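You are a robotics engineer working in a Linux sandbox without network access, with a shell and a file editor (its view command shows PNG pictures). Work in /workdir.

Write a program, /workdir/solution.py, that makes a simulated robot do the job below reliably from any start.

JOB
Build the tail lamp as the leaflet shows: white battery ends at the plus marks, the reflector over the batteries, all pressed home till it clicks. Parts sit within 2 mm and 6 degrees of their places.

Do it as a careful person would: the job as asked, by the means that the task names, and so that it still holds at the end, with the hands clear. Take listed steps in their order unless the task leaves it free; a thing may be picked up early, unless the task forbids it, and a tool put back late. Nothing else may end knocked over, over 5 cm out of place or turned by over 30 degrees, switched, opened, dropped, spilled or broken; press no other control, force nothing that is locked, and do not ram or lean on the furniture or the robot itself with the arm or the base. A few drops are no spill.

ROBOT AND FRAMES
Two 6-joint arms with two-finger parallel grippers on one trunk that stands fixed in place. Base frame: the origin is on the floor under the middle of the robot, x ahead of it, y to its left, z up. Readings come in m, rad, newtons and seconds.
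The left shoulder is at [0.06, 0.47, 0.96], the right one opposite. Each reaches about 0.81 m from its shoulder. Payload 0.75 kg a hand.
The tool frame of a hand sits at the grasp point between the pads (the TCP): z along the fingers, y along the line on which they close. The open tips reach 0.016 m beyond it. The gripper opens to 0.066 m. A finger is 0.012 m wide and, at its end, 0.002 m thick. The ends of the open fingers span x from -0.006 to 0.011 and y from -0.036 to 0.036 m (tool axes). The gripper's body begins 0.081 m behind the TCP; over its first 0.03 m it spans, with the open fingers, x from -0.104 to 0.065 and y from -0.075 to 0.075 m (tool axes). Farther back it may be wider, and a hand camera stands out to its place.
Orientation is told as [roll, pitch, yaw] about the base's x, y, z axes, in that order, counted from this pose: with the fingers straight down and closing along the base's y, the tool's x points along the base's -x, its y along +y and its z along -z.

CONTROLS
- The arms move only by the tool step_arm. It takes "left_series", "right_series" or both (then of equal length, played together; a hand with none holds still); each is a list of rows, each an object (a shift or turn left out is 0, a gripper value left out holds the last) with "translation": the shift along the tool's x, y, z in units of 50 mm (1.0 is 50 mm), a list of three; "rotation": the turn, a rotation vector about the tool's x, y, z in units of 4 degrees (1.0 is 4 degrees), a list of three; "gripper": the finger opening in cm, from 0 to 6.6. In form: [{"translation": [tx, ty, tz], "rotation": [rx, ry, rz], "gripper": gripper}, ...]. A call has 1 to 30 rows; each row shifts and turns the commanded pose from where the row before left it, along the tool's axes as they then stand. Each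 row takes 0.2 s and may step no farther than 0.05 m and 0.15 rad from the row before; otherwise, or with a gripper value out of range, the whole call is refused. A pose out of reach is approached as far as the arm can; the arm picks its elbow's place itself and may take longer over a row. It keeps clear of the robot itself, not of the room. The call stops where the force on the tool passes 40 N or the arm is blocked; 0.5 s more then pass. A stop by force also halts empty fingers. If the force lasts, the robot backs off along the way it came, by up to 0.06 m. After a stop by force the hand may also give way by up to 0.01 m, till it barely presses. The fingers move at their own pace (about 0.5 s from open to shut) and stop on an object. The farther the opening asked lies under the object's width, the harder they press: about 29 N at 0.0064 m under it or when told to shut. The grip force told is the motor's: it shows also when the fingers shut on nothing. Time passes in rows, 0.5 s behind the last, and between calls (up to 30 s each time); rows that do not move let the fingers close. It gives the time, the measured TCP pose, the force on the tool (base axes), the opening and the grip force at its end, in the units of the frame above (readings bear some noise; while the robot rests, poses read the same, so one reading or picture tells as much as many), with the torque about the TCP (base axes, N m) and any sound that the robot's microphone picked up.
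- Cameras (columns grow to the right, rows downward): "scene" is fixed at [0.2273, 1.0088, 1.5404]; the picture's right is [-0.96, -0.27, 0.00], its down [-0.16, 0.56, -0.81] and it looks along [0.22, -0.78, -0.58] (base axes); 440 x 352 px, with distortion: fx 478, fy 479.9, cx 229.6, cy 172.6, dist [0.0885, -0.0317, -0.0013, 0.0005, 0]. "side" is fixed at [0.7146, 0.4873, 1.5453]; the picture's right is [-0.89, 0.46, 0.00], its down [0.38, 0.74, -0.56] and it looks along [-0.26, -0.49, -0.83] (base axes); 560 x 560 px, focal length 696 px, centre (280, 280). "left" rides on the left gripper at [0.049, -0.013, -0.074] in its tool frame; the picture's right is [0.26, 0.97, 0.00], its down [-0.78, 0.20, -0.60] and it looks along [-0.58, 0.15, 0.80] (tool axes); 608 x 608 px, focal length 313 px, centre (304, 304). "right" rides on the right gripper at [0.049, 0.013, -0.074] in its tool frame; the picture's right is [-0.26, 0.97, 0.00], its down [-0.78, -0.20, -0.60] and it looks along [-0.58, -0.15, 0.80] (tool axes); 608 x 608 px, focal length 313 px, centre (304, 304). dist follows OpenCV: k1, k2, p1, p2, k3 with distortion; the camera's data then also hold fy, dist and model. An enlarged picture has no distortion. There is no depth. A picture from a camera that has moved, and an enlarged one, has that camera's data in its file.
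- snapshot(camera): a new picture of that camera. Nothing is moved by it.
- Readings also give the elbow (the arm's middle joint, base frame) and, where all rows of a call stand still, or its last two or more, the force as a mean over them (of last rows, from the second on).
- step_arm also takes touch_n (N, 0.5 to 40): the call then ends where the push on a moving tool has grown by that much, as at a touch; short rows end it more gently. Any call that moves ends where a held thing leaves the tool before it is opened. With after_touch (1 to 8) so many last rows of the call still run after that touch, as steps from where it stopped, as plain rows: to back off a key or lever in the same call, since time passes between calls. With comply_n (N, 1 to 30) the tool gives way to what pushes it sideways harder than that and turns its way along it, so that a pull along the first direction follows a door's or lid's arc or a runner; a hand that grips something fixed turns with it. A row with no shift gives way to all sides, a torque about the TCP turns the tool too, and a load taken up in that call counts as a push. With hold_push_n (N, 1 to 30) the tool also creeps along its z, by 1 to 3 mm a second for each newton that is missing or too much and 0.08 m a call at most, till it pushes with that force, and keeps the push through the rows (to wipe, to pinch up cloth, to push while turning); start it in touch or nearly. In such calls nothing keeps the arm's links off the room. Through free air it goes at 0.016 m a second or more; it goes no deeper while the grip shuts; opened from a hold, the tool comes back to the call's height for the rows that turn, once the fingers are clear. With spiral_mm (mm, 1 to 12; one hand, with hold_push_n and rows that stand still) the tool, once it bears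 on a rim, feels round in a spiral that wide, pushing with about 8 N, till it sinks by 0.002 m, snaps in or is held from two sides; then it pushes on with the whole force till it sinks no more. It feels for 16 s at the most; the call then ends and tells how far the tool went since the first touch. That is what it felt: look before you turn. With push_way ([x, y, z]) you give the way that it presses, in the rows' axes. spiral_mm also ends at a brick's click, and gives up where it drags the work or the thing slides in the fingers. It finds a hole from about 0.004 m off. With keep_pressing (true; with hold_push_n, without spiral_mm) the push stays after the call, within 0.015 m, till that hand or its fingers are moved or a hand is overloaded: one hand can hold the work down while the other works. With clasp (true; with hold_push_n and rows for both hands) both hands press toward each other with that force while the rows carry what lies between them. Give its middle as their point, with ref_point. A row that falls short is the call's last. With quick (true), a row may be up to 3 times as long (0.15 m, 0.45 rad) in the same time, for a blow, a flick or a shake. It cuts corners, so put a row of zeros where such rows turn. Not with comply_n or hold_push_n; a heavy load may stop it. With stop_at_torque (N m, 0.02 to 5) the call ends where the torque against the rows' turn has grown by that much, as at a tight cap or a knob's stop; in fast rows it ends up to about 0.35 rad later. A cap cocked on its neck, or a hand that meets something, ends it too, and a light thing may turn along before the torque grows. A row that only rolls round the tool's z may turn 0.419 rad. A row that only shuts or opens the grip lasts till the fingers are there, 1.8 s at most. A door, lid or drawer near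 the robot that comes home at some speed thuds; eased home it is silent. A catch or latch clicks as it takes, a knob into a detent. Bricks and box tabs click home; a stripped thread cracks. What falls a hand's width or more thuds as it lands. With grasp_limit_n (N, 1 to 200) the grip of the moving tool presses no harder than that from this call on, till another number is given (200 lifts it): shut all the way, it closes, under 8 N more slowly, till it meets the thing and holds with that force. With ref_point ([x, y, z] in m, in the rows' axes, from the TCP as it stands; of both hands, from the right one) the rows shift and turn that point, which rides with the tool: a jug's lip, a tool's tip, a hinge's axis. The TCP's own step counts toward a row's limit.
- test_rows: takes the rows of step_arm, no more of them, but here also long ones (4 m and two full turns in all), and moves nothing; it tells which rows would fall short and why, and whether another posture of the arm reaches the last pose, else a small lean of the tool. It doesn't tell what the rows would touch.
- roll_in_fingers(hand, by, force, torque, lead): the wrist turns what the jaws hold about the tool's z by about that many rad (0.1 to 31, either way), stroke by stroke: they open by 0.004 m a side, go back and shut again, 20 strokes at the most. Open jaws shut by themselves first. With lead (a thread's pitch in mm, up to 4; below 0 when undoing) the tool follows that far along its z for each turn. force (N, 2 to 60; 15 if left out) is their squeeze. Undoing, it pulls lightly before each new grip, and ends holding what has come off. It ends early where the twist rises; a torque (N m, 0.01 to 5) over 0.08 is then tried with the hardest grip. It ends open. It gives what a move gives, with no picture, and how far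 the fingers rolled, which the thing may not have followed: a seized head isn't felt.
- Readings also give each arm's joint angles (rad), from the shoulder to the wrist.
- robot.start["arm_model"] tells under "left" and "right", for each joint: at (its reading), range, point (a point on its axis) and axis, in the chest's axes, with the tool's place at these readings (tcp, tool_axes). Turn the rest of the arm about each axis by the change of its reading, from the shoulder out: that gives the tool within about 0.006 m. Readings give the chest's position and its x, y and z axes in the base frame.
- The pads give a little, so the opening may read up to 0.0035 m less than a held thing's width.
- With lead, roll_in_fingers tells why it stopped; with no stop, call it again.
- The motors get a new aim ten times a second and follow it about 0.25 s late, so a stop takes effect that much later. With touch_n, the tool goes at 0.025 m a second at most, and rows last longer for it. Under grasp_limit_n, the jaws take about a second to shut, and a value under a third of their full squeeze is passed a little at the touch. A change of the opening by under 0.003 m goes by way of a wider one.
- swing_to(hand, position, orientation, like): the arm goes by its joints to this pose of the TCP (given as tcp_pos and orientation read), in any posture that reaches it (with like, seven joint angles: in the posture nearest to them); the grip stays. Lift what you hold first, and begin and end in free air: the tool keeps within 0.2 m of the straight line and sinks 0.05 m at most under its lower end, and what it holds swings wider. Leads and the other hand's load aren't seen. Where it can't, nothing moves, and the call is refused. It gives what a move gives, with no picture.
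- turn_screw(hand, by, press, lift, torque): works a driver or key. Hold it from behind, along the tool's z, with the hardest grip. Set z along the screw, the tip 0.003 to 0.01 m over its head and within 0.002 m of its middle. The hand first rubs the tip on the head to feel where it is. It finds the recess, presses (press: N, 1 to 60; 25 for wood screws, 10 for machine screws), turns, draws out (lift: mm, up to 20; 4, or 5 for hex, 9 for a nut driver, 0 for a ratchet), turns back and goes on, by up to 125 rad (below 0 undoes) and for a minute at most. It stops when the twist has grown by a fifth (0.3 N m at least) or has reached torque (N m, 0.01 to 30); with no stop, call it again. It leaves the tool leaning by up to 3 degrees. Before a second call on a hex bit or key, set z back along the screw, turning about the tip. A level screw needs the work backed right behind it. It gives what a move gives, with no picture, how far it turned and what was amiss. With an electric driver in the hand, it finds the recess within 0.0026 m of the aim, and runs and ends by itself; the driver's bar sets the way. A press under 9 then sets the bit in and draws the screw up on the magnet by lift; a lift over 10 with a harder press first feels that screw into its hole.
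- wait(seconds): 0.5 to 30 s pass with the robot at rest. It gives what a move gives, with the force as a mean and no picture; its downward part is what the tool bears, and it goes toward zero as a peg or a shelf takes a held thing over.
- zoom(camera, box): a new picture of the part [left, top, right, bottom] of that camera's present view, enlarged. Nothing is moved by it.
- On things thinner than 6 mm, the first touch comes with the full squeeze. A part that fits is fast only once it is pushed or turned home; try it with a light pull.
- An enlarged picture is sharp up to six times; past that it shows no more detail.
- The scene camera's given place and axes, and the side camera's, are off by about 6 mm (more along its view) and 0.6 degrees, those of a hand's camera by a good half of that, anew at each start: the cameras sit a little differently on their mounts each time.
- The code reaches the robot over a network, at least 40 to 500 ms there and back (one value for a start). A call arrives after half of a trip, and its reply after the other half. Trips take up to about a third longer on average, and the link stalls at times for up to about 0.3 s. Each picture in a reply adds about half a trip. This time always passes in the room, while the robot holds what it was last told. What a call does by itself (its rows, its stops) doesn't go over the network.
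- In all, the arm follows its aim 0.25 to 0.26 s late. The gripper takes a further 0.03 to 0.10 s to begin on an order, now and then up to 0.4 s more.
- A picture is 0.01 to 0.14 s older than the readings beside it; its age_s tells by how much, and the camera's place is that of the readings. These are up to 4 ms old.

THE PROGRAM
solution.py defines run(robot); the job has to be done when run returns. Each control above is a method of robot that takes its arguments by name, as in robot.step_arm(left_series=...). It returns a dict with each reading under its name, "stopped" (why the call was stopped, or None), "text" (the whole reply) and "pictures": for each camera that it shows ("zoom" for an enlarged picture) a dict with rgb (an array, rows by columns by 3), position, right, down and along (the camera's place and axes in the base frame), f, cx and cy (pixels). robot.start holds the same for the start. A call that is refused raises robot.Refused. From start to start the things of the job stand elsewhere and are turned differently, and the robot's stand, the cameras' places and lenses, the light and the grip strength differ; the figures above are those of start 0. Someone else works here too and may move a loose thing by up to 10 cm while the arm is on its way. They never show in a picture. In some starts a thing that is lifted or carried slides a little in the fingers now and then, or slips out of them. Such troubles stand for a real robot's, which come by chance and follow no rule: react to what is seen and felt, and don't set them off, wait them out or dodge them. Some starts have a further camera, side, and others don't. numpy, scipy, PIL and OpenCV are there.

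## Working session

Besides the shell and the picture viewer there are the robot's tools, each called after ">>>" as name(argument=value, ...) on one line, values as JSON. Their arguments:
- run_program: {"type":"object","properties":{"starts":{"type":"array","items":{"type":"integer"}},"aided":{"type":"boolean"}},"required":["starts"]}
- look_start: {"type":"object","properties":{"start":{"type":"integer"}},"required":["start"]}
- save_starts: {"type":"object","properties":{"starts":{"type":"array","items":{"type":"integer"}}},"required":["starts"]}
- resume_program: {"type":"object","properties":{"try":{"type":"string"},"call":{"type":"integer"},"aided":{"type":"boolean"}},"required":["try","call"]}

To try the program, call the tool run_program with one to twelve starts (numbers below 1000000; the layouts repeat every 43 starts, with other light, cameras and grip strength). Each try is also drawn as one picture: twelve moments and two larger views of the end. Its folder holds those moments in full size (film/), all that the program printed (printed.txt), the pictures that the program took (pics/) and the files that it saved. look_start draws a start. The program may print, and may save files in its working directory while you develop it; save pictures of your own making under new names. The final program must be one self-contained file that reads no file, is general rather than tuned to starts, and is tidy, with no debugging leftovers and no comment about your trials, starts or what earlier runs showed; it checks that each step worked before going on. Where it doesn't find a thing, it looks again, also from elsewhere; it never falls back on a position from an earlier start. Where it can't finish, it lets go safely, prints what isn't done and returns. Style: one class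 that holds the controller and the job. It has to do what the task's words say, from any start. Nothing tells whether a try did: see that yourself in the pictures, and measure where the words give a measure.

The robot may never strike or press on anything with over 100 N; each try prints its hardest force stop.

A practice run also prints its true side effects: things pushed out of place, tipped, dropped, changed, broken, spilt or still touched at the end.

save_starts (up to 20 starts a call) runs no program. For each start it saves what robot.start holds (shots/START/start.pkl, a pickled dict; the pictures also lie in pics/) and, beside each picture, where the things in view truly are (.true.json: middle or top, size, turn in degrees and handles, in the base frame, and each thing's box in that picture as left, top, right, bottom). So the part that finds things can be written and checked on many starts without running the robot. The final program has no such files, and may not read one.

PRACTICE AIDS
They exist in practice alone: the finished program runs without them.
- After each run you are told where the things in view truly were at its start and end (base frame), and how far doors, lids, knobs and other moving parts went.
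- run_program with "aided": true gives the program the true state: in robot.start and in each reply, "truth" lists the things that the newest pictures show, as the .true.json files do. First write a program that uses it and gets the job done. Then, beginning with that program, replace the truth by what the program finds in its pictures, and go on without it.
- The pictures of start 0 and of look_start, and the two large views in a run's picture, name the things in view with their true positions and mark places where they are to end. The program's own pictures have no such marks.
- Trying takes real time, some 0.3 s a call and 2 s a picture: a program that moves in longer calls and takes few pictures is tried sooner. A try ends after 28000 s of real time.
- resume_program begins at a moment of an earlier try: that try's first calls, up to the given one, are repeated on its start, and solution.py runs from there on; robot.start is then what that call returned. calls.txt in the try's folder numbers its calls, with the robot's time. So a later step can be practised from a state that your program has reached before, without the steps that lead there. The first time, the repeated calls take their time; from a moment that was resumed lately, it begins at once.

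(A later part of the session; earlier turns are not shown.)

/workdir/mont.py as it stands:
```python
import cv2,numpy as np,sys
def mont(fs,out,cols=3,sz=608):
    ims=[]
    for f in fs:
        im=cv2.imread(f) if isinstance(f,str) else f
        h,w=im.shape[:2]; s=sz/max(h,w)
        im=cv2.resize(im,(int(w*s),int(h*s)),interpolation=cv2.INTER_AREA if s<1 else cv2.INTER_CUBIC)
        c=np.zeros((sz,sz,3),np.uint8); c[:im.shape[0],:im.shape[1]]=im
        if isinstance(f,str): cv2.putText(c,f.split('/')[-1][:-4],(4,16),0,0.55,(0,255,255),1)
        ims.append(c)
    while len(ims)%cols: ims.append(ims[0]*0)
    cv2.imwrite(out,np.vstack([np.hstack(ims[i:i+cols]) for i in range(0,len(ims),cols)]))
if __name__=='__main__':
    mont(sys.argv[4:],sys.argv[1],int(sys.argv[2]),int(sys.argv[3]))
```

View /workdir/v/a.png

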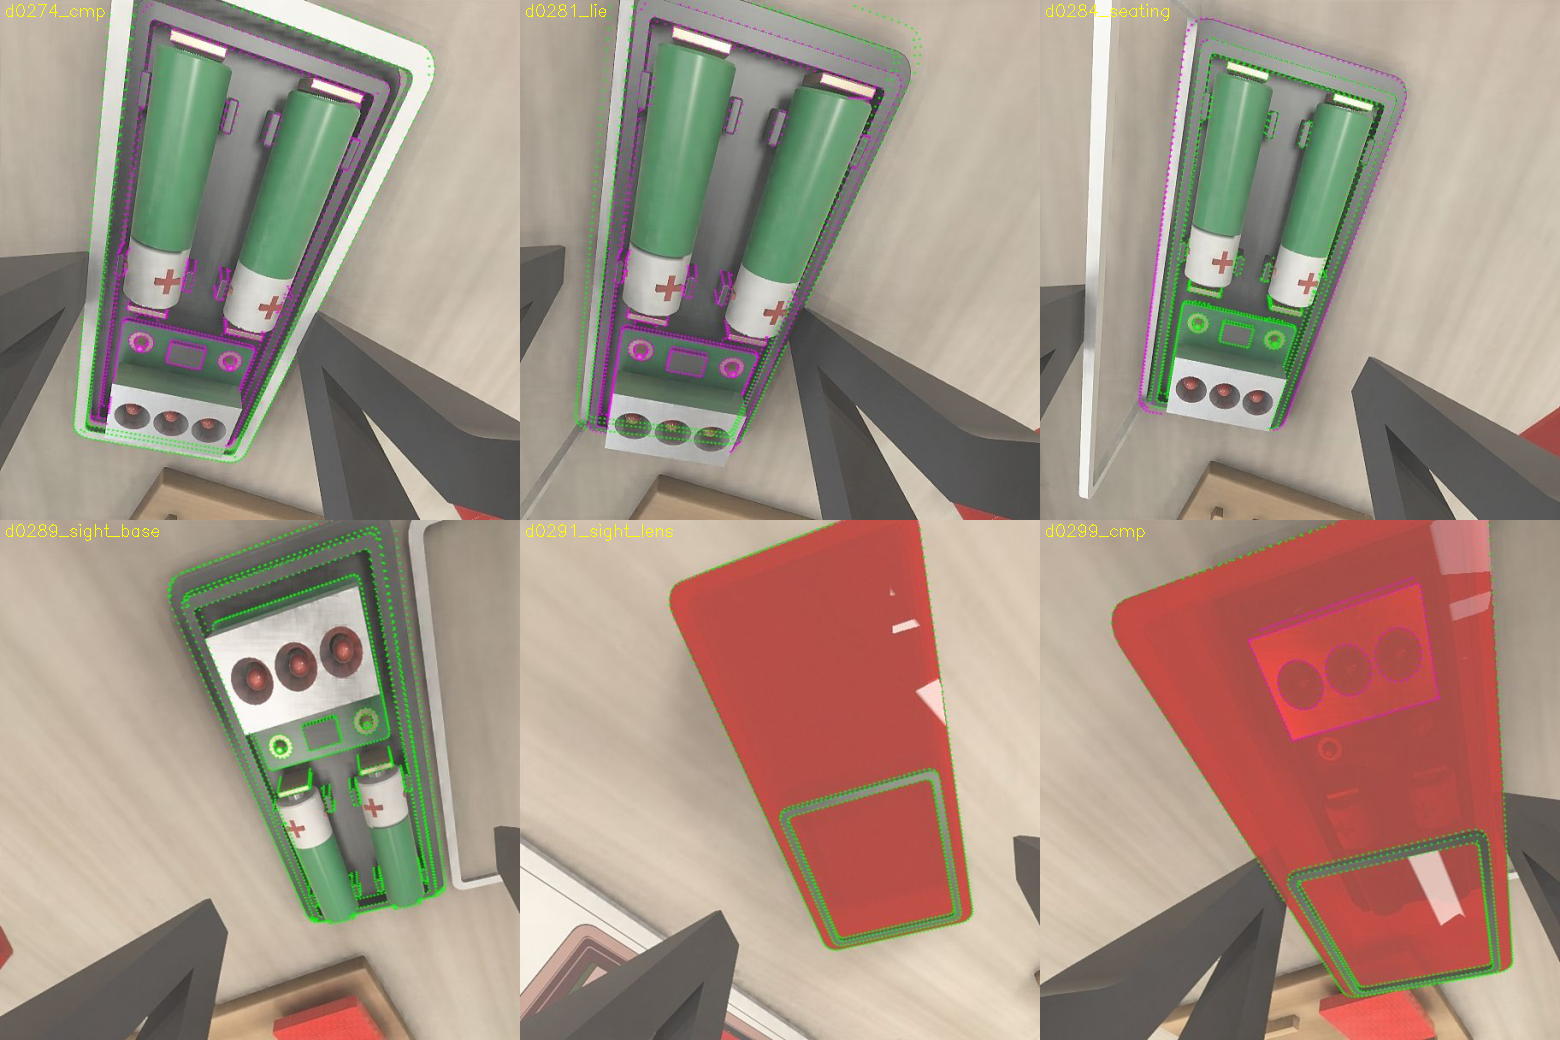

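```bash
cd /workdir && for s in 14 15 18 17 2 0 16 13 19 9 6 1; do echo "== $s"; grep -E "LIE|FIT_IN|lowered" runs/026_start$s/log.txt | awk '/LIE/{print prev_low; prev_low=""; print} /lowered/{prev_low=$0}' | grep -v '^$' | cut -c1-130; done
```

```text
== 14
 206   lowered [-1.8  0.2  5.7]
 211   LIE seal [-3.2 -0.3  3.8 -0.2 -3.   0. ] tip [-0.9  1.1  6.4] 0.50 0.39 (405 357 737.1 159°)
 215   LIE seal [ 0.   0.   3.5  0.1 -0.2  0.1] tip [3.4 0.9 7. ] 0.38 0.43 (401 357 737.4 160°)
 240   lowered [-2.5  0.4  3.8]
 244   LIE lens [-3.2 -1.5  1.4  0.4 -1.6  0. ] tip [-1.2 -0.2 23.7] 0.53 0.59 (399 359 737.4 160°)
 248   LIE lens [-0.5 -1.2  1.1  0.3  0.1  1. ] tip [ 2.3 -1.4 24.8] 0.52 0.60 (393 359 737.5 159°)
== 15
 275   lowered [-2.4  0.7  6.8]
 281   LIE seal [-3.3 -0.7  1.2 -4.   0.  -0.1] tip [ 0.3 -4.1  7. ] 0.38 0.48 (298 -5 738.7 -98°)
 303   lowered [-2.7  1.2  3.4]
 307   LIE lens [-4.6 -0.6  0.2  0.1 -3.1 -0.1] tip [ 0.8 -2.8 21.8] 0.60 0.35 (297 -5 738.5 -98°)
 311   LIE lens [-3.8 -0.6  0.3  0.  -3.1  0. ] tip [ 5.   0.2 21.4] 0.59 0.30 (293 -10 738.5 -98°)
 313   LIE lens [-4.3  0.3  0.6  0.5 -3.6 -0.6] tip [ 1.8 -0.7 20.4] 0.49 0.32 (297 -9 738.5 -96°)
 317   LIE lens [-4.2 -0.6  0.3  0.  -3.1  0.1] tip [ 4.   0.9 20.3] 0.60 0.32 (293 -15 738.6 -97°)
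 319   LIE lens [-5.2 -0.8  0.2  0.  -3.1  0.2] tip [ 1.6 -1.1 20.2] 0.60 0.33 (289 -13 738.5 -99°)
 323   LIE lens [-3.7 -0.5  0.4 -0.  -3.1  0.4] tip [ 2.1 -0.1 20.6] 0.59 0.33 (287 -19 738.7 -99°)
 325   LIE lens [-4.3  0.4  0.3  0.1 -3.1  0.1] tip [ 1.4 -0.2 20.7] 0.55 0.28 (290 -19 738.7 -97°)
 329   LIE lens [-2.7 -0.6  2.   0.  -1.1 -0. ] tip [ 3.9  0.1 21.1] 0.58 0.32 (288 -24 738.7 -97°)
 377   lowered [-2.9 -0.2  2.6]
 381   LIE lens [-2.  -0.6  0.1 -0.1 -3.1  0.1] tip [ 0.2 -1.  22.3] 0.57 0.48 (286 -20 738.5 -98°)
 385   LIE lens [ 1.1  0.2  1.  -0.1 -0.1  0.3] tip [ 1.7  0.5 24.8] 0.56 0.50 (285 -23 738.5 -98°)
== 18
 220   lowered [-3.6 -0.6  6.9]
 228   LIE seal [-3.8 -0.6  3.6  1.  -3.  -0. ] tip [-0.9 -1.1 10.2] 0.48 0.40 (368 -105 738.2 163°)
 236   LIE seal [-3.6 -0.5  3.7  1.  -2.9  0.1] tip [ 2.  -0.2  8.1] 0.48 0.41 (363 -104 737.9 164°)
 238   LIE seal [-4.3  0.3  3.4  1.2 -2.8  0.5] tip [ 1.6 -1.4  7.4] 0.54 0.38 (362 -110 738.5 165°)
 242   LIE seal [-2.8 -0.6  3.6  0.5 -2.9 -0. ] tip [ 5.2 -0.   7.8] 0.49 0.35 (358 -107 738.1 166°)
 244   LIE seal [-3.2 -0.6  3.6  0.6 -2.8 -0.1] tip [1.9 1.1 7.5] 0.46 0.39 (360 -104 738.3 165°)
 248   LIE seal [-3.   0.3  3.9  0.3 -2.6  0.2] tip [ 4.4 -0.6  7.9] 0.47 0.37 (354 -105 738.0 165°)
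 250   LIE seal [-0.5  0.6  4.  -1.7 -2.1  0.8] tip [ 0.6 -1.3  7.1] 0.47 0.33 (354 -110 738.6 166°)
 254   LIE seal [-0.6  0.3  3.8  0.4 -2.8  0.2] tip [ 6.9 -0.2  7.9] 0.49 0.36 (352 -110 738.2 166°)
 283   lowered [-2.5  0.5  6.8]
 290   LIE seal [-1.6 -0.2  4.7 -3.  -2.5 -0.1] tip [0.3 1.1 6.7] 0.41 0.37 (353 -104 738.0 166°)
 294   LIE seal [  4.6   3.5   0.  -10.3  -0.1  -0.1] tip [ 3.9 -0.6  6.9] 0.38 0.35 (350 -105 738.5 166°)
 316   lowered [-2.   0.9  2.9]
 320   LIE lens [-2.   0.1  2.   0.2 -1.   0.2] tip [-2.3 -0.2 21.3] 0.53 0.63 (351 -100 737.9 167°)
 324   LIE lens [-0.1  0.5  1.1  0.2  0.2  0. ] tip [ 2.3  0.3 22. ] 0.53 0.59 (349 -101 737.9 167°)
== 17
== 2
 187   lowered [-1.7  0.8  6.6]
 191   LIE seal [-1.7 -0.1  3.7  0.5 -3.1 -0.2] tip [-0.3 -0.1  6.6] 0.47 0.42 (420 124 739.9 -6°)
 195   LIE seal [ 2.5 -0.2  0.8 -2.9 -1.9  0.1] tip [ 2.1 -2.9  7. ] 0.36 0.43 (426 126 740.0 -5°)
 197   LIE seal [ 2.1 -0.6 -0.7 -3.2 -3.   0.4] tip [1.3 4.4 6.7] 0.35 0.42 (424 125 740.0 -5°)
 201   LIE seal [ 2.4 -0.2  0.3 -3.9 -3.4  0.2] tip [ 2.1 -3.1  7.3] 0.36 0.42 (431 129 739.9 -5°)
 203   LIE seal [ 0.   0.  -1.4 -0.4 -3.1 -0. ] tip [-6.5  2.3  7.3] 0.35 0.28 (437 123 739.9 -5°)
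 207   LIE seal [ 5.4 -0.9 -1.1  0.  -3.4  0.6] tip [2.4 3.1 8. ] 0.34 0.42 (438 123 740.2 -4°)
 209   LIE seal [ 6.1 -1.  -1.4  0.1 -3.2  0.7] tip [0.2 3.4 7.7] 0.33 0.42 (438 125 739.9 -3°)
 213   LIE seal [  3.9   2.2  -5.2 -11.   -4.1   0.6] tip [-1.9  2.9  8.8] 0.34 0.30 (452 123 740.1 -2°)
 253   lowered [-2.8  1.3  3.6]
 257   LIE lens [-2.5 -0.7  2.3  0.3 -1.  -0.2] tip [-0.2 -0.7 24.3] 0.50 0.35 (449 122 739.4 -2°)
 261   LIE lens [-0.5 -0.1  1.2  0.2  0.2 -0.1] tip [ 2.9  0.4 24. ] 0.52 0.36 (453 121 739.5 -2°)
== 0
 227   lowered [-0.9 -0.4  6. ]
 234   LIE seal [-1.3 -0.3  4.5  1.  -2.3 -0.3] tip [-0.6 -1.7  7.2] 0.45 0.43 (424 88 737.1 160°)
 238   LIE seal [-5.9  0.1  1.8  3.4 -3.5 -0. ] tip [ 4.5 -0.7  8.4] 0.40 0.33 (422 90 736.6 160°)
 241   LIE seal [ 0.   0.  -1.6  1.8  0.3 -0. ] tip [5.7 3.2 6. ] 0.38 0.28 (427 88 736.6 161°)
 292   lowered [-3.  -0.1  3.3]
 297   LIE lens [-4.4 -0.3  1.8 -0.1 -1.7 -0.1] tip [17.8  0.5 22.8] 0.58 0.45 (421 90 737.4 159°)
 301   LIE lens [-3.9  0.3  1.7 -0.2 -1.6  0.2] tip [18.7  0.9 23.2] 0.61 0.42 (415 93 737.2 159°)
 303   LIE lens [-4.4  0.6  1.9 -0.2 -1.5  0.2] tip [17.9 -1.6 24.4] 0.56 0.46 (415 88 737.2 162°)
 307   LIE lens [-4.2 -0.3  1.6 -0.3 -1.7  0.2] tip [20.9 -0.1 24. ] 0.57 0.44 (411 94 737.0 160°)
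 309   LIE lens [-4.7 -0.2  1.8 -0.3 -1.7 -0.5] tip [19.5  0.5 24.9] 0.58 0.39 (415 96 737.0 157°)
 313   LIE lens [-4.5 -0.2  1.9 -0.2 -1.7  0.1] tip [20.1  0.5 26.2] 0.62 0.39 (410 100 737.0 157°)
 316   LIE lens [-5.2 -0.4  1.7 -0.1 -1.8  0. ] tip [20.7 -2.  22. ] 0.55 0.40 (412 96 737.0 159°)
 320   LIE lens [-0.5  0.5  1.4 -0.3  0.1  0.4] tip [27.3  1.2 23.7] 0.63 0.38 (412 100 736.9 157°)
== 16
 214   lowered [-2.4  0.4  6.4]
 219   LIE seal [-3.8 -0.4  5.5 -4.9 -2.6 -0.1] tip [5.2 0.4 9.6] 0.50 0.29 (327 14 737.7 17°)
 224   LIE seal [-3.3 -0.1  2.1 -3.5  0.3  0.5] tip [ 7.7 -0.2  9.4] 0.40 0.44 (335 16 737.7 18°)
 250   lowered [-1.3  1.1  3.6]
 254   LIE lens [-0.   0.   0.7 -0.3 -0.1 -0. ] tip [-19.8   2.4  20.8] 0.52 0.19 (338 13 738.6 20°)
== 13
 241   lowered [-3.2  0.1  6.1]
 248   LIE seal [-2.  -0.2  4.5  0.4 -2.7  0.1] tip [-1.3  1.5  9.9] 0.52 0.36 (447 -5 737.3 98°)
 256   LIE seal [-2.1 -0.4  4.5  1.3 -2.4 -0.3] tip [-2.5 -0.6  5.9] 0.46 0.39 (441 -0 737.1 99°)
 258   LIE seal [-3.1 -2.9 -1.2  2.8 -2.  -0.2] tip [1.6 0.  5.9] 0.42 0.35 (437 -2 737.2 101°)
 262   LIE seal [-2.4 -0.3  4.   0.4 -2.8 -0.1] tip [ 2.2 -0.4  6.6] 0.48 0.39 (435 2 737.1 101°)
 264   LIE seal [-2.4 -0.4  4.2  0.7 -2.6 -0.2] tip [ 0.9 -0.   6.3] 0.48 0.40 (438 3 736.9 98°)
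 268   LIE seal [-2.4 -0.4  4.   0.3 -2.8 -0.1] tip [ 3.1 -1.2  6.9] 0.47 0.38 (435 5 736.9 100°)
 270   LIE seal [-2.5 -0.4  4.   0.2 -2.9 -0.1] tip [1.7 0.1 6.6] 0.47 0.38 (432 3 737.1 101°)
 274   LIE seal [-2.6 -0.4  3.8  0.  -2.9 -0.1] tip [ 1.2 -0.3  6.3] 0.46 0.39 (428 9 737.0 101°)
 300   lowered [-2.3  0.4  6.1]
 305   LIE seal [-3.  -0.6  3.8  0.4 -3.2  0. ] tip [-0.1  0.2  8.2] 0.53 0.43 (434 15 736.0 102°)
 309   LIE seal [-1.1  0.2  4.   0.2 -2.9  0. ] tip [ 2.2 -0.2  8.7] 0.50 0.42 (431 21 736.3 102°)
 312   LIE seal [-1.6 -0.   3.8  0.3 -3.1 -0.1] tip [1.8 1.3 6.6] 0.49 0.41 (428 20 736.1 105°)
 316   LIE seal [-0.7 -0.5  3.9  0.4 -3.   0. ] tip [ 3.7 -0.6  7.2] 0.52 0.42 (426 25 735.7 104°)
 318   LIE seal [-0.9 -0.6  3.8  0.4 -3.   0. ] tip [ 1.9 -0.4  5.8] 0.50 0.43 (429 25 736.1 103°)
 323   LIE seal [-1.8 -0.6  2.3  0.  -5.4  0.1] tip [ 4.3 -0.6  5.2] 0.46 0.44 (426 31 736.3 103°)
 326   LIE seal [-1.7 -0.5  3.6  0.4 -3.1  0. ] tip [ 3.6 -1.6  5.2] 0.54 0.45 (421 28 736.2 103°)
 331   LIE seal [-1.6 -0.6  3.7  0.2 -2.9  0. ] tip [5.2 0.3 6.5] 0.56 0.45 (419 33 736.1 103°)
 357   lowered [-1.9 -0.6  6.2]
 362   LIE seal [-2.8 -0.4  3.9  0.3 -2.5 -0.2] tip [-0.2  0.1  8. ] 0.52 0.36 (423 30 736.1 104°)
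 366   LIE seal [-1.7  0.1  4.3  1.7 -2.4 -0.1] tip [ 1.6 -1.2  9.2] 0.46 0.39 (419 36 736.0 103°)
 371   LIE seal [-1.9  0.3  4.6  2.7 -2.5  0. ] tip [ 0.  -0.7  8.6] 0.46 0.41 (416 34 736.2 103°)
 376   LIE seal [ 0.6 -0.   3.2 -0.8  0.9  0.1] tip [ 3.  -1.   7.4] 0.38 0.42 (415 37 736.0 103°)
 401   lowered [-3.  -0.4  4. ]
 406   LIE lens [ 0.  -0.   2.1  0.  -1.5  0. ] tip [-16.2   0.8  23.1] 0.55 0.18 (420 38 738.0 103°)
 410   LIE lens [-0.   0.   1.3  0.1 -0.3  0. ] tip [-14.9   0.7  24.3] 0.56 0.19 (419 42 738.0 102°)
== 19
 301   lowered [-2.1  1.3  7.5]
 307   LIE seal [-2.9 -0.3  5.6  3.7 -2.8  0. ] tip [-0.1  1.5  7.1] 0.50 0.44 (370 237 741.7 179°)
 311   LIE seal [-0.3 -0.1  4.2  3.4 -0.7  0.3] tip [ 5.2 -0.6  8.1] 0.42 0.47 (366 236 741.9 178°)
 360   lowered [-0.6 -1.3  2. ]
 364   LIE lens [ 0.7 -1.1  1.2 -0.3 -0.1  0. ] tip [-17.7  -1.   24.3] 0.63 0.42 (367 240 742.5 179°)
== 9
 247   lowered [-1.4 -0.1  6.7]
 255   LIE seal [-1.7 -0.4  4.8  2.3 -2.4 -0.2] tip [-1.   1.7  6.8] 0.46 0.42 (389 59 737.0 59°)
 259   LIE seal [-0.1 -0.6  4.7  7.9 -0.5  0. ] tip [ 3.  -0.1  7.8] 0.38 0.45 (390 62 736.9 60°)
 285   lowered [-4.5  0.9  3.7]
 289   LIE lens [-3.2 -0.4  1.6  0.1 -1.9  0. ] tip [-19.1  -3.1  26.2] 0.51 0.22 (391 63 738.0 60°)
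 294   LIE lens [ 1.6 -0.1  1.   0.  -0.2 -0. ] tip [-13.2  -0.   25.1] 0.51 0.25 (395 63 738.0 60°)
== 6
== 1
 235   lowered [-3.3 -0.3  6.6]
 239   LIE seal [-2.9 -0.4  4.6 -2.7 -2.8 -0. ] tip [ 0.8 -1.3  7.8] 0.49 0.44 (295 27 739.4 5°)
 243   LIE seal [-0.3  0.2  3.3 -6.1 -0.1  0.1] tip [ 5.9 -0.3  8.2] 0.36 0.44 (297 26 739.2 5°)
 269   lowered [-2.6 -1.9  3.7]
 273   LIE lens [-2.3 -0.8  2.1  0.3 -1.   0.2] tip [ 0.6  1.1 18.2] 0.53 0.38 (297 22 739.2 5°)
 277   LIE lens [0.5 0.1 1.1 0.3 0.2 0. ] tip [ 4.4 -0.8 14.5] 0.51 0.38 (299 23 739.1 5°)
```

```bash
cd /workdir && awk '/MOVE circuit/{f=1} f{print}' runs/026_start17/log.txt | cut -c1-200 | head -60; ls runs/026_start17 | grep -E "^d0(19|2[0-4])"
```

```text
 234 MOVE circuit board left x0 yaw-90 lean-0 heel0 w38 from (281 225 755.6 -92°) to None clock 561.2
 236   sight base far True 0.49/1224[-0.2  0.   0.3  0.4  0.4  0. ] 0.49/1224[0.8 1.  0.3 0.4 0.2 0.2] (370 7 738.7 -180°)
 238   sight circuit board far True 0.54/379[ 2.7  3.5  3.4  0.6 -0.2  0.1] 0.54/379[ 0.8  1.4  3.4  0.5 -0.3 -2.3] (282 225 757.8 -92°)
 240   sight circuit board near True 0.58/391[-0.1 -0.2  0.  -0.3 -0.1  0.1] (282 225 757.4 -92°)
 241    grip 52.0 -> 52.0
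 242       tip [283.3 225.2 757.3] F [1.5 0.3 3.2]
 243    grip 0.0 -> 37.0
 245   held 0.60/333[-0.1  0.3  0.9  0.1  0.9  0.2] width 37.0
      [call 246 heard None stopped stopped in row 19 (left hand): the held thing left the tool; the commanded pose is now the measured one ]
 246  FIT_IN raised seated False clock 593.8
Trouble: the circuit board is not in the fingers.
 248    grip 30.0 -> 29.9
 249       tip [339.9  42.3 820.3] F [ 0.6 -0.8 -4.5]
 255   cand circuit board 0.62/365 0.63/358 0.12/395 0.24/394 0.59/401 0.63/358 0.13/395 0.20/388 | (320 42 746.0 179°)1.18 (320 41 746.0 179°)1.15
 261   cand circuit board 0.24/394 0.25/394 0.52/172 0.53/173 0.24/393 0.26/394 0.53/172 0.52/172 | (318 47 757.8 0°)0.95 (318 46 753.8 0°)0.95
 270   cand circuit board 0.36/393 0.58/389 0.20/437 0.26/398 0.57/389 0.58/389 0.26/437 0.27/437 | (320 46 744.0 179°)1.16 (319 45 743.5 179°)1.16
 276   cand circuit board 0.30/359 0.31/358 0.24/396 0.27/437 0.29/359 0.28/440 0.28/395 0.31/396 | 
 278 SURVEY circuit board(319 42 745.9 179°) table 739.1 clock 657.4
 278 MOVE circuit board left x0 yaw-90 lean8 heel0 w38 from (319 42 745.9 179°) to None clock 657.4
 281   sight base far True 0.45/1257[ 0.2 -0.2  0.3  0.2  0.  -0.1] 0.45/1257[ 1.2 -3.2  0.3  0.3  0.1  0.1] (369 8 739.4 -180°)
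 283   sight circuit board far True 0.63/367[-0.1 -1.3  1.1 -0.5 -0.3  0.4] 0.29/387[-0.3  1.4  0.3 -0.8 -2.2 -2.3] 0.63/367[ 0.  -0.   0.  -0.1 -0.1 -0. ] (319 43 746.4 179°)
 286    home True 2 [ 1.4 -0.9  0.2 -0.3 -0.3  0.4] q3 1.81
 287   sight circuit board near True 0.59/388[-0.2 -0.3 -0.2  0.4  0.2  0.1] 0.59/389[-0.  0. -0.  0.  0.  0.] (319 43 746.1 179°)
 288    grip 52.0 -> 52.0
 289    home True 1 [-0.3 -1.  -0.1  0.   0.4  0.1] q3 1.81
 290       tip [319.2  42.5 744.1] F [0.5 0.  3. ]
 291       tip [319.1  42.8 742.5] F [-1.4  5.1  8.6]
 292       tip [320.   41.7 742.4] F [-5.  10.8 10.8]
Trouble: the fingers didn't get round the circuit board.
 295    grip 60.0 -> 60.0
 296       tip [320.4  41.  771.7] F [ 4.5 -7.  -6. ]
 296 MOVE circuit board left x0 yaw90 lean-8 heel0 w38 from (319 43 746.1 179°) to None clock 707.2
 299   sight base far True 0.41/1208[-0.2  0.6 -0.   0.1 -0.1 -0.1] 0.41/1208[ 0.8  1.6 -0.   0.3 -0.1  0. ] (369 7 739.2 -180°)
 301   sight circuit board far True 0.58/402[-0.3  0.6  0.7 -0.1  0.2  0. ] 0.33/336[-0.4 -0.6 -0.  -0.4  1.3 -0.6] 0.58/402[-0.  0.  0.  0.  0. -0.] (319 43 747.1 179°)
 303   sight circuit board near True 0.58/393[ 0.  -0.  -0.3  0.  -0.   0. ] 0.58/393[ 0. -0. -0. -0. -0.  0.] (319 42 746.9 179°)
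 304    grip 52.0 -> 52.0
 308    home True 4 [ 0.1 -0.4  0.2 -0.1 -0.1 -0.1] q3 1.84
 309       tip [318.9  42.3 743.6] F [-3.5  5.4  3.3]
 310       tip [319.4  42.  743.4] F [-4.8  7.7  9.2]
 311       tip [319.5  41.8 743.1] F [-6.3 10.6 14.7]
Trouble: the fingers didn't get round the circuit board.
 314    grip 60.0 -> 59.9
 315       tip [318.4  39.8 773.3] F [ 3.3 -4.4 -5.9]
 315 MOVE circuit board left x0 yaw-90 lean16 heel0 w38 from (319 42 746.9 179°) to None clock 758.4
 318   sight base far True 0.43/1151[-0.   0.1  0.2  0.1 -0.  -0. ] 0.43/1151[ 5.  -2.9  0.2  0.3 -0.   0. ] (369 8 739.6 -180°)
 320   sight circuit board far True 0.66/387[-0.7  0.1  0.1  0.   0.   0.1] 0.29/386[-0.7  0.7 -0.7  0.9 -0.5 -1.7] 0.66/387[-0.  0. -0.  0. -0. -0.] (320 43 746.9 179°)
 322   sight circuit board near True 0.61/386[-0.3 -0.3  0.1  0.2  0.2  0.1] 0.61/386[-0.  0. -0.  0.  0.  0.] (320 43 746.9 179°)
 323    grip 52.0 -> 52.2
 325    home True 2 [-0.2 -0.5  0.2 -0.   0.4 -0. ] q3 1.90
 326       tip [319.8  42.2 745.4] F [-4.5  5.7  5.1]
 327       tip [319.8  41.2 743.6] F [-0.2  0.9  3.7]
 328       tip [320.2  40.6 743.7] F [-1.   4.6  9. ]
Trouble: the fingers didn't get round the circuit board.
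 331    grip 60.0 -> 59.6
 332       tip [320.1  37.3 775.9] F [ 3.4 -4.8 -6.9]
 332 MOVE circuit board left x0 yaw90 lean-0 heel0 w38 from (320 43 746.9 179°) to None clock 803.5
 336   sight base far True 0.42/1292[ 0.3  0.6 -0.2 -0.  -0.   0.2] 0.42/1292[ 1.3  1.6 -0.2  0.2  0.   0.2] (369 7 739.4 -180°)
 338   sight circuit board far True 0.58/402[ 0.3 -0.3  0.2 -0.6  0.1  0.2] 0.32/365[ 0.3  0.2  1.5 -0.3  0.  -0.4] 0.59/402[ 0. -0. -0. -0.  0.  0.] (319 43 746.9 179°)
 340   sight circuit board near True 0.58/401[-0.1 -0.1 -0.1  0.1 -0.  -0. ] 0.58/401[ 0. -0. -0.  0. -0.  0.] (319 43 746.7 179°)
 341    grip 52.0 -> 52.0
d0197_cmp.jpg
d0200_cmp.jpg
d0210_sight_base.jpg
d0212_sight_battery.jpg
d0214_sight_battery.jpg
d0221_held.jpg
d0223_cmp.jpg
d0226_cmp.jpg
d0229_cmp.jpg
d0236_sight_base.jpg
d0238_sight_circuit_board.jpg
d0240_sight_circuit_board.jpg
d0245_held.jpg
```

```bash
cd /workdir && awk '/MOVE circuit/{f=1} f{print}' runs/026_start6/log.txt | cut -c1-200 | head -50; ls runs/026_start6 | grep -E "^d0(1[4-9])"; cat src/fit.py
```

```text
 186 MOVE circuit board left x0 yaw-90 lean-0 heel0 w38 from (477 247 755.7 -57°) to None clock 408.8
 188   sight base far True 0.41/1216[-1.1 -0.4  0.1 -0.6  0.3  0. ] 0.41/1216[ 0.3 -0.7  0.1 -0.3 -0.1  0.2] (386 43 738.1 -120°)
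 190   sight circuit board far True 0.57/379[-0.9 -0.   0.4 -0.2 -0.2  0. ] 0.57/379[ 0.1  1.7  0.4 -0.4 -0.2  3.4] (477 247 756.6 -57°)
 192    home True 1 [ 0.6  1.3 -1.2  0.3  0.1  0.1] q3 1.53
 193   sight circuit board near True 0.54/344[-0.1 -0.2 -0.6  0.   0.1  0.1] (476 247 756.3 -57°)
 194    grip 52.0 -> 51.9
 196    home True 2 [ 0.2 -0.6 -0.3 -0.2  0.5  0.2] q3 1.54
 197       tip [475.9 248.5 754.9] F [-5.3  2.5  2.1]
 198    grip 0.0 -> 37.0
 200   held 0.56/319[-0.1  0.2  1.   0.1  2.9  0.2] width 37.0
 202   cmp 0.55/320[ 0.1 -0.1  0.1 -0.2  0.1  0. ] 0.40/711[-0.3 -0.2 -0.1  0.1 -0.   0. ] REL [-2.8  1.1 19.2  0.1  0.8  0.2]
 203    home True 1 [ 0.1  1.1 -1.8  0.6 -0.1 -0.5] q3 1.07
 211    home True 7 [-0.   0.3  1.4  0.2  0.1  0.2] q3 1.07
 212   cmp 0.51/320[-0.   0.   0.  -0.1  0.1  0. ] 0.40/644[-0.1 -0.   0.1 -0.1  0.   0. ] REL [ 0.6  0.8  7.1 -0.2 -0.1 -0.2]
 213       rel [-1.3 -1.1  1.6 -0.7  0.2 -0.4] F [-4.9  5.7  3.3] want [ 0.  10.9  0.   0.   0.   0. ] got [-0.9  8.1  3.6 -1.9 -1.8 -3.5]
 213   lowered [-1.3 -1.1  1.6]
 214   cmp 0.54/320[ 0.  -0.1  0.1  0.   0.  -0. ] 0.43/651[-0.8 -0.7 -0.2 -0.1 -0.  -0.6] REL [-0.5 -0.3  1.9 -0.6  0.2  0.1]
      [call 215 heard snap stopped None ]
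 215    bear 6 z 750.8 [ 3.9 -7.   9.3]
 218    grip 39.5 -> 39.1
 219       tip [371.2  20.5 769.5] F [-0.3 -1.9 -4.7]
 220  FIT_IN None seated True clock 484.4
 220 MOVE mirror block left x0 yaw180 lean-0 heel0 w37 from (398 203 738.3 -9°) to None clock 484.4
 222   sight base far False 0.08/969[ 1.8 -6.5 -0.4  0.6 -0.8  3.4] 0.08/1133[ 4.   3.1  5.7  0.8 -0.7  3.3] (386 44 738.6 -120°)
 224   sight base far False 0.03/1044[-0.1  1.1 -1.8 -0.1  0.8  1.8] 0.02/1341[-1.1 -4.   0.9  0.3 -0.4 -0.8] (386 44 738.6 -120°)
Trouble: the base is not where it was.
 226    grip 47.9 -> 40.0
 227       tip [367.6  13.6 883.8] F [ 2.2 -3.2 -4.8]
 232   cand base 0.08/1657 0.09/1683 0.03/1395 0.05/1467 0.04/1604 0.03/1670 | 
      [call 233 heard thud stopped None ]
 235   cand base 0.10/1386 0.10/1419 | 
 241   cand base 0.07/1515 0.08/1603 | 
 244   cand base 0.11/1410 0.12/1518 | 
 258   cand base 0.10/1580 0.10/1656 | 
 261   cand base 0.12/1390 0.12/1370 | 
 264   cand base 0.14/1557 0.13/1586 | 
 269   cand base 0.10/1371 0.10/1414 | 
 272   cand base 0.08/1503 0.10/1404 | 
 293   cand base 0.10/1578 0.10/1568 | 
 296   cand base 0.11/1407 0.12/1350 | 
 299   cand base 0.12/1542 0.12/1574 | 
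 301 SURVEY baseNone table 738.8 clock 669.5
Giving up: not found: base.
Not done: mirror block, seal, lens, reflector.
 302 END clock 673.6
d0140_cmp.jpg
d0142_cmp.jpg
d0144_cmp.jpg
d0153_cmp.jpg
d0156_cmp.jpg
d0167_sight_base.jpg
d0170_sight_base.jpg
d0175_held.jpg
d0178_held.jpg
d0186_sight_base.jpg
d0188_sight_base.jpg
d0190_sight_circuit_board.jpg
d0193_sight_circuit_board.jpg
from shapes import *

# ---------------------------------------------------------------- fitting shapes to pictures

def view_of(picture):
    """A picture with its lens and its colour gradients."""
    rgb = picture["rgb"]
    soft = cv2.GaussianBlur(np.sqrt(rgb.astype(np.float32) / 255 + 0.02), (0, 0), 0.9)
    return SimpleNamespace(
        rgb=rgb, f=picture["f"], centre=np.array([picture["cx"], picture["cy"]]) - 0.5,
        size=np.array(rgb.shape[1::-1]),
        read=frame(np.c_[picture["right"], picture["down"], picture["along"]], picture["position"]),
        gx=cv2.Sobel(soft, cv2.CV_32F, 1, 0, scale=1 / 8), gy=cv2.Sobel(soft, cv2.CV_32F, 0, 1, scale=1 / 8))


def project(view, points):
    return view.f * points[..., :2] / np.maximum(points[..., 2:], 1e-3) + view.centre


def lookup(image, pixels):
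    pixels = np.ascontiguousarray(pixels, np.float32)
    return cv2.remap(image, pixels, None, cv2.INTER_LINEAR, borderMode=cv2.BORDER_REPLICATE)


def visible_edges(view, form, T, covers=()):
    """The edge samples of a shape at T (camera frame) that the view shows."""
    eye = inv(T)[:3, 3]
    rows = [form.edges]
    if len(form.rods):
        middle, axis, radius = form.rods[:, :3], form.rods[:, 3:6], form.rods[:, 6:]
        out = eye - middle
        out -= axis * (out * axis).sum(1, keepdims=True)
        sine = np.minimum(radius / np.linalg.norm(out, axis=1, keepdims=True), 1)
        for side in (1, -1):
            way = unit(out) * sine + side * np.cross(axis, unit(out)) * np.sqrt(1 - sine ** 2)
            rows.append(np.c_[middle + radius * way, axis])
    rows = np.vstack(rows)
    seen = carry(T, rows[:, :3])
    pixels = project(view, seen)
    keep = (seen[:, 2] > 0.02) & (pixels > 4).all(1) & (pixels < view.size - 5).all(1)
    keep &= np.abs((unit(rows[:, :3] - eye) * rows[:, 3:]).sum(1)) < 0.95
    keep[keep] = ~hidden(seen[keep], np.zeros(3), covers, 0.7 * MM)
    keep[keep] = ~hidden(rows[keep, :3], eye, form.solids, -0.12 * MM)
    return rows[keep], keep


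def edge_geometry(view, rows, T):
    """Each sample's pixel, its normal, and how a twist of the shape moves it along that."""
    seen = carry(T, rows[:, :3])
    pixels = project(view, seen)
    along = unit(project(view, seen + 1e-4 * rows[:, 3:] @ T[:3, :3].T) - pixels)
    normals = np.c_[along[:, 1], -along[:, 0]]
    pull = np.c_[normals, -(normals * seen[:, :2]).sum(1) / seen[:, 2]] * view.f / seen[:, 2:]
    pull = pull @ T[:3, :3]
    return pixels, normals, np.c_[pull, np.cross(rows[:, :3], pull)]


def edge_peaks(view, pixels, normals, reach, count=5):
    """Offsets and strengths of the picture's edges along each normal."""
    steps = np.arange(-reach - 1, reach + 2)
    across = pixels[:, None] + steps[:, None] * normals[:, None]
    along = np.c_[-normals[:, 1], normals[:, 0]][:, None]
    gx = sum(lookup(view.gx, across + s * along) for s in (-1.5, 0, 1.5)) / 3
    gy = sum(lookup(view.gy, across + s * along) for s in (-1.5, 0, 1.5)) / 3
    nx, ny = normals[:, None, None, 0], normals[:, None, None, 1]
    power = np.linalg.norm(gx * nx + gy * ny, axis=2)
    skew = np.linalg.norm(gy * nx - gx * ny, axis=2)
    left, middle, right = power[:, :-2], power[:, 1:-1], power[:, 2:]
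    clean = np.maximum(middle - 1.5 * skew[:, 1:-1], 0)
    strength = np.where((middle > left) & (middle >= right), clean ** 2 / (clean + 0.006) / (clean + 0.02), 0)
    offset = steps[1:-1] + 0.5 * (left - right) / np.minimum(left - 2 * middle + right, -1e-9)
    best = np.argsort(-strength, axis=1)[:, :count]
    return np.take_along_axis(offset, best, 1), np.take_along_axis(strength, best, 1)


def doubt(across, up, tilt, yaw):
    """Standard deviations of a pose in its own axes, from mm and degrees."""
    return np.array([across * MM, across * MM, up * MM, tilt * DEG, tilt * DEG, yaw * DEG])


def fit_shape(view, form, guess, spread, covers=(), reach=12, start=None):
    """Move a shape from its guessed pose (camera frame) onto the picture's edges."""
    T = (guess if start is None else start).copy()
    prior = np.diag(1 / spread ** 2)
    result = SimpleNamespace(T=T, score=0.0, count=0, weight=np.zeros((6, 6)))
    for stage, span in enumerate([reach, max(reach // 2, 4), 4]):
        rows, _ = visible_edges(view, form, T, covers)
        if len(rows) < 15:
            return result
        pixels, normals, moves = edge_geometry(view, rows, T)
        offset, strength = edge_peaks(view, pixels, normals, span)
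        away = twist(inv(guess) @ T)
        step = np.zeros(6)
        widths = np.geomspace(span / 3.5, max(span / 8, 0.6), 7)
        if stage == 0:
            grid = np.arange(-span, span + 1, 1.5)
            shifts = np.stack(np.meshgrid(grid, grid), -1).reshape(-1, 2)
            bins = np.arange(-2 * span, 2 * span + 1)
            table = (strength[:, :, None] * np.exp(-0.5 * ((offset[:, :, None] - bins) / 1.5) ** 2)).max(1)
            index = np.rint(shifts @ normals.T).astype(int) + 2 * span
            votes = table[np.arange(len(rows)), index].sum(1) * (1 - 0.1 * (shifts ** 2).sum(1) / span ** 2)
            wanted = normals @ shifts[votes.argmax()]
            step = np.linalg.solve(0.05 * moves.T @ moves + prior, 0.05 * moves.T @ wanted)
        for width in widths:
            miss = offset - (moves @ step)[:, None]
            weight = strength * np.exp(-0.5 * (miss / width) ** 2)
            weight /= weight.sum(1, keepdims=True) + 0.25
            trust = 0.15 / width ** 2
            normal = trust * (moves * weight.sum(1)[:, None]).T @ moves + prior
            step = np.linalg.solve(normal, trust * moves.T @ (weight * offset).sum(1) - prior @ away)
        T = T @ untwist(step)
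    miss = offset - (moves @ step)[:, None]
    return SimpleNamespace(T=T, score=(strength * np.exp(-0.5 * miss ** 2)).max(1).mean(), count=len(rows),
                           weight=normal - prior)


def merit(fit):
    return fit.score * np.sqrt(fit.count)


def best_fit(view, form, guess, spread, covers=(), tries=1):
    """The best of several fits that begin at different poses round the guess."""
    scale = view.f / max(guess[2, 3], 0.05)
    reach = int(np.clip(2 * spread[:3].max() * scale, 8, 40))
    scatter = np.random.default_rng(0).normal(size=(tries, 6)) * 0.6
    scatter[0] = 0
    fits = [fit_shape(view, form, guess, spread, covers, reach, guess @ untwist(s * spread)) for s in scatter]
    fits = sorted(fits, key=merit)[-2:]
    return max((fit_shape(view, form, guess, spread, covers, 8, f.T) for f in fits), key=merit)
```

```bash
cd /workdir && R=runs/026_start17; ls $R | grep -E "^d0(28|29|30)"; python3 mont.py v/a.png 3 520 $R/d0283_sight_circuit_board.jpg $R/d0287_sight_circuit_board.jpg $R/d0301_sight_circuit_board.jpg runs/026_start6/d0212_cmp.jpg runs/026_start6/d0214_cmp.jpg runs/026_start6/d0222_sight_base.jpg
```

```text
d0281_sight_base.jpg
d0283_sight_circuit_board.jpg
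d0287_sight_circuit_board.jpg
d0299_sight_base.jpg
d0301_sight_circuit_board.jpg
d0303_sight_circuit_board.jpg
```

View /workdir/v/a.png

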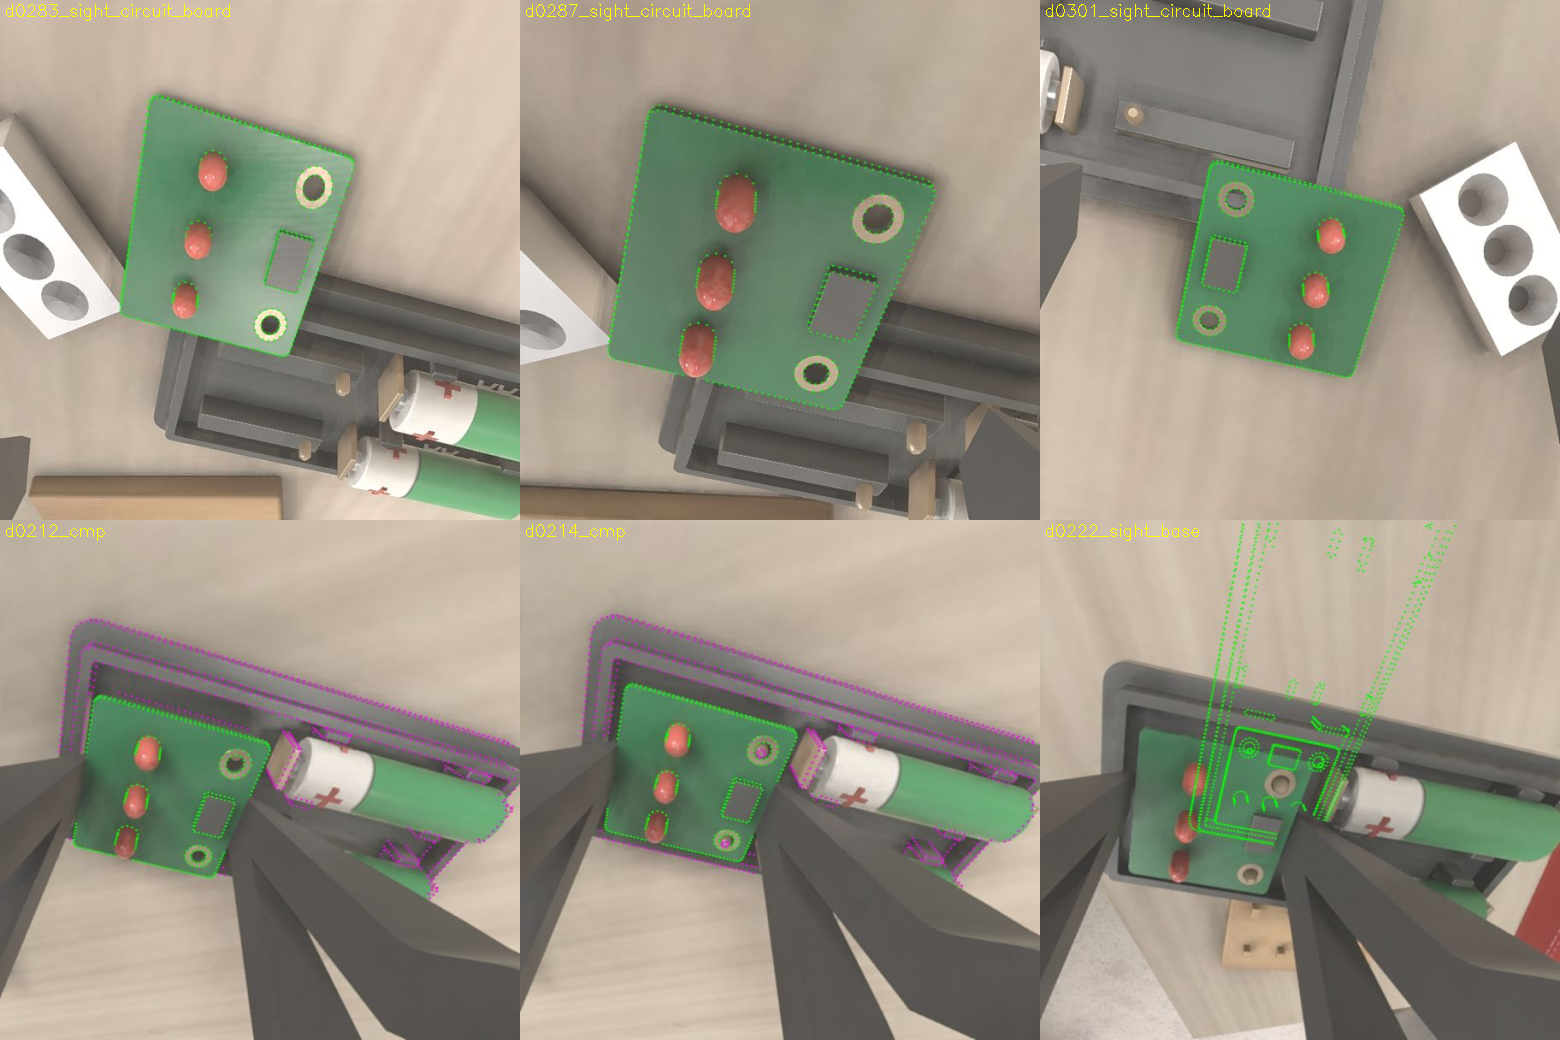

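```bash
cd /workdir && for f in runs/02[3-6]_start*/; do l=$f/log.txt; [ -f $l ] || l=$f/printed.txt; awk -v f=$f '/MOVE/{m=$3" "$4" "$5" "$6" "$7" "$8} /grip 39.5/{print f, m, $0}' $l; done | cut -c1-140; echo; for f in runs/026_start*/; do l=$f/log.txt; awk -v f=$f '/MOVE/{m=$3" "$4" "$5" "$6" "$7" "$8} /grip (20.0|43.0|28.0|50.0|58.0)/{if ($3-$5>0.25 || $5-$3>0.25) print f, m, $0}' $l; done | cut -c1-140
```

```text
runs/023_start13/ circuit board left x0 yaw0 lean8  246    grip 39.5 -> 40.1
runs/023_start14/ circuit board left x0 yaw-90 lean-0  168    grip 39.5 -> 39.5
runs/023_start15/ circuit board left x0 yaw180 lean8  140    grip 39.5 -> 39.8
runs/023_start17/ circuit board left x0 yaw-90 lean-0  180    grip 39.5 -> 39.3
runs/023_start19/ circuit board left x0 yaw-90 lean-0  179    grip 39.5 -> 39.4
runs/023_start3/ circuit board left x0 yaw-90 lean-0  177    grip 39.5 -> 40.1
runs/023_start9/ circuit board left x0 yaw180 lean-0  184    grip 39.5 -> 39.8
runs/026_start0/ circuit board left x0 yaw-90 lean-0  168    grip 39.5 -> 39.7
runs/026_start1/ circuit board left x0 yaw180 lean-0  168    grip 39.5 -> 39.7
runs/026_start13/ circuit board left x0 yaw0 lean8  179    grip 39.5 -> 39.8
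runs/026_start14/ circuit board left x0 yaw-90 lean-0  153    grip 39.5 -> 39.8
runs/026_start15/ circuit board left x0 yaw180 lean8  151    grip 39.5 -> 39.9
runs/026_start16/ circuit board left x0 yaw180 lean-0  161    grip 39.5 -> 39.7
runs/026_start18/ circuit board right x0 yaw0 lean8  156    grip 39.5 -> 39.9
runs/026_start19/ circuit board left x0 yaw-90 lean-0  246    grip 39.5 -> 40.0
runs/026_start2/ circuit board left x0 yaw180 lean-0  133    grip 39.5 -> 39.7
runs/026_start6/ circuit board left x0 yaw-90 lean-0  218    grip 39.5 -> 39.1
runs/026_start9/ circuit board left x0 yaw180 lean-0  194    grip 39.5 -> 39.8

runs/026_start1/ battery right x0 yaw0 lean-0 heel0  118    grip 28.0 -> 27.6
runs/026_start1/ mirror block left x0 yaw180 lean24  213    grip 43.0 -> 43.6
runs/026_start1/ reflector left x0 yaw90 lean-0 heel0  327    grip 58.0 -> 57.4
runs/026_start13/ battery right x0 yaw180 lean-0 heel0  132    grip 20.0 -> 19.7
runs/026_start13/ reflector left x0 yaw0 lean8 heel0  425    grip 58.0 -> 57.6
runs/026_start14/ battery right x0 yaw180 lean-0 heel0   51    grip 28.0 -> 27.6
runs/026_start14/ battery right x0 yaw180 lean-0 heel0   67    grip 20.0 -> 19.6
runs/026_start15/ battery right x0 yaw0 lean-0 heel0   88    grip 28.0 -> 27.6
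runs/026_start15/ mirror block left x0 yaw180 lean8  250    grip 43.0 -> 43.3
runs/026_start16/ battery right x0 yaw180 lean-0 heel0  101    grip 20.0 -> 19.7
runs/026_start16/ mirror block left x0 yaw90 lean-0  195    grip 28.0 -> 27.7
runs/026_start17/ battery left x0 yaw0 lean16 heel0  232    grip 20.0 -> 19.5
runs/026_start18/ mirror block right x0 yaw90 lean-0  195    grip 28.0 -> 27.7
runs/026_start18/ reflector right x0 yaw0 lean-0 heel0  338    grip 58.0 -> 58.4
runs/026_start19/ battery right x0 yaw180 lean-0 heel0  166    grip 28.0 -> 27.4
runs/026_start19/ reflector left x0 yaw0 lean-0 heel0  379    grip 58.0 -> 58.3
runs/026_start2/ battery left x0 yaw180 lean-0 heel0   90    grip 28.0 -> 27.6
runs/026_start2/ battery left x0 yaw180 lean-0 heel0  109    grip 20.0 -> 19.7
runs/026_start2/ reflector left x0 yaw180 lean-0 heel0  275    grip 58.0 -> 58.5
runs/026_start6/ battery right x0 yaw0 lean-8 heel0  124    grip 28.0 -> 27.5
runs/026_start6/ battery right x0 yaw0 lean-8 heel0  161    grip 20.0 -> 20.4
runs/026_start9/ battery right x0 yaw180 lean16 heel0  126    grip 20.0 -> 19.5
```

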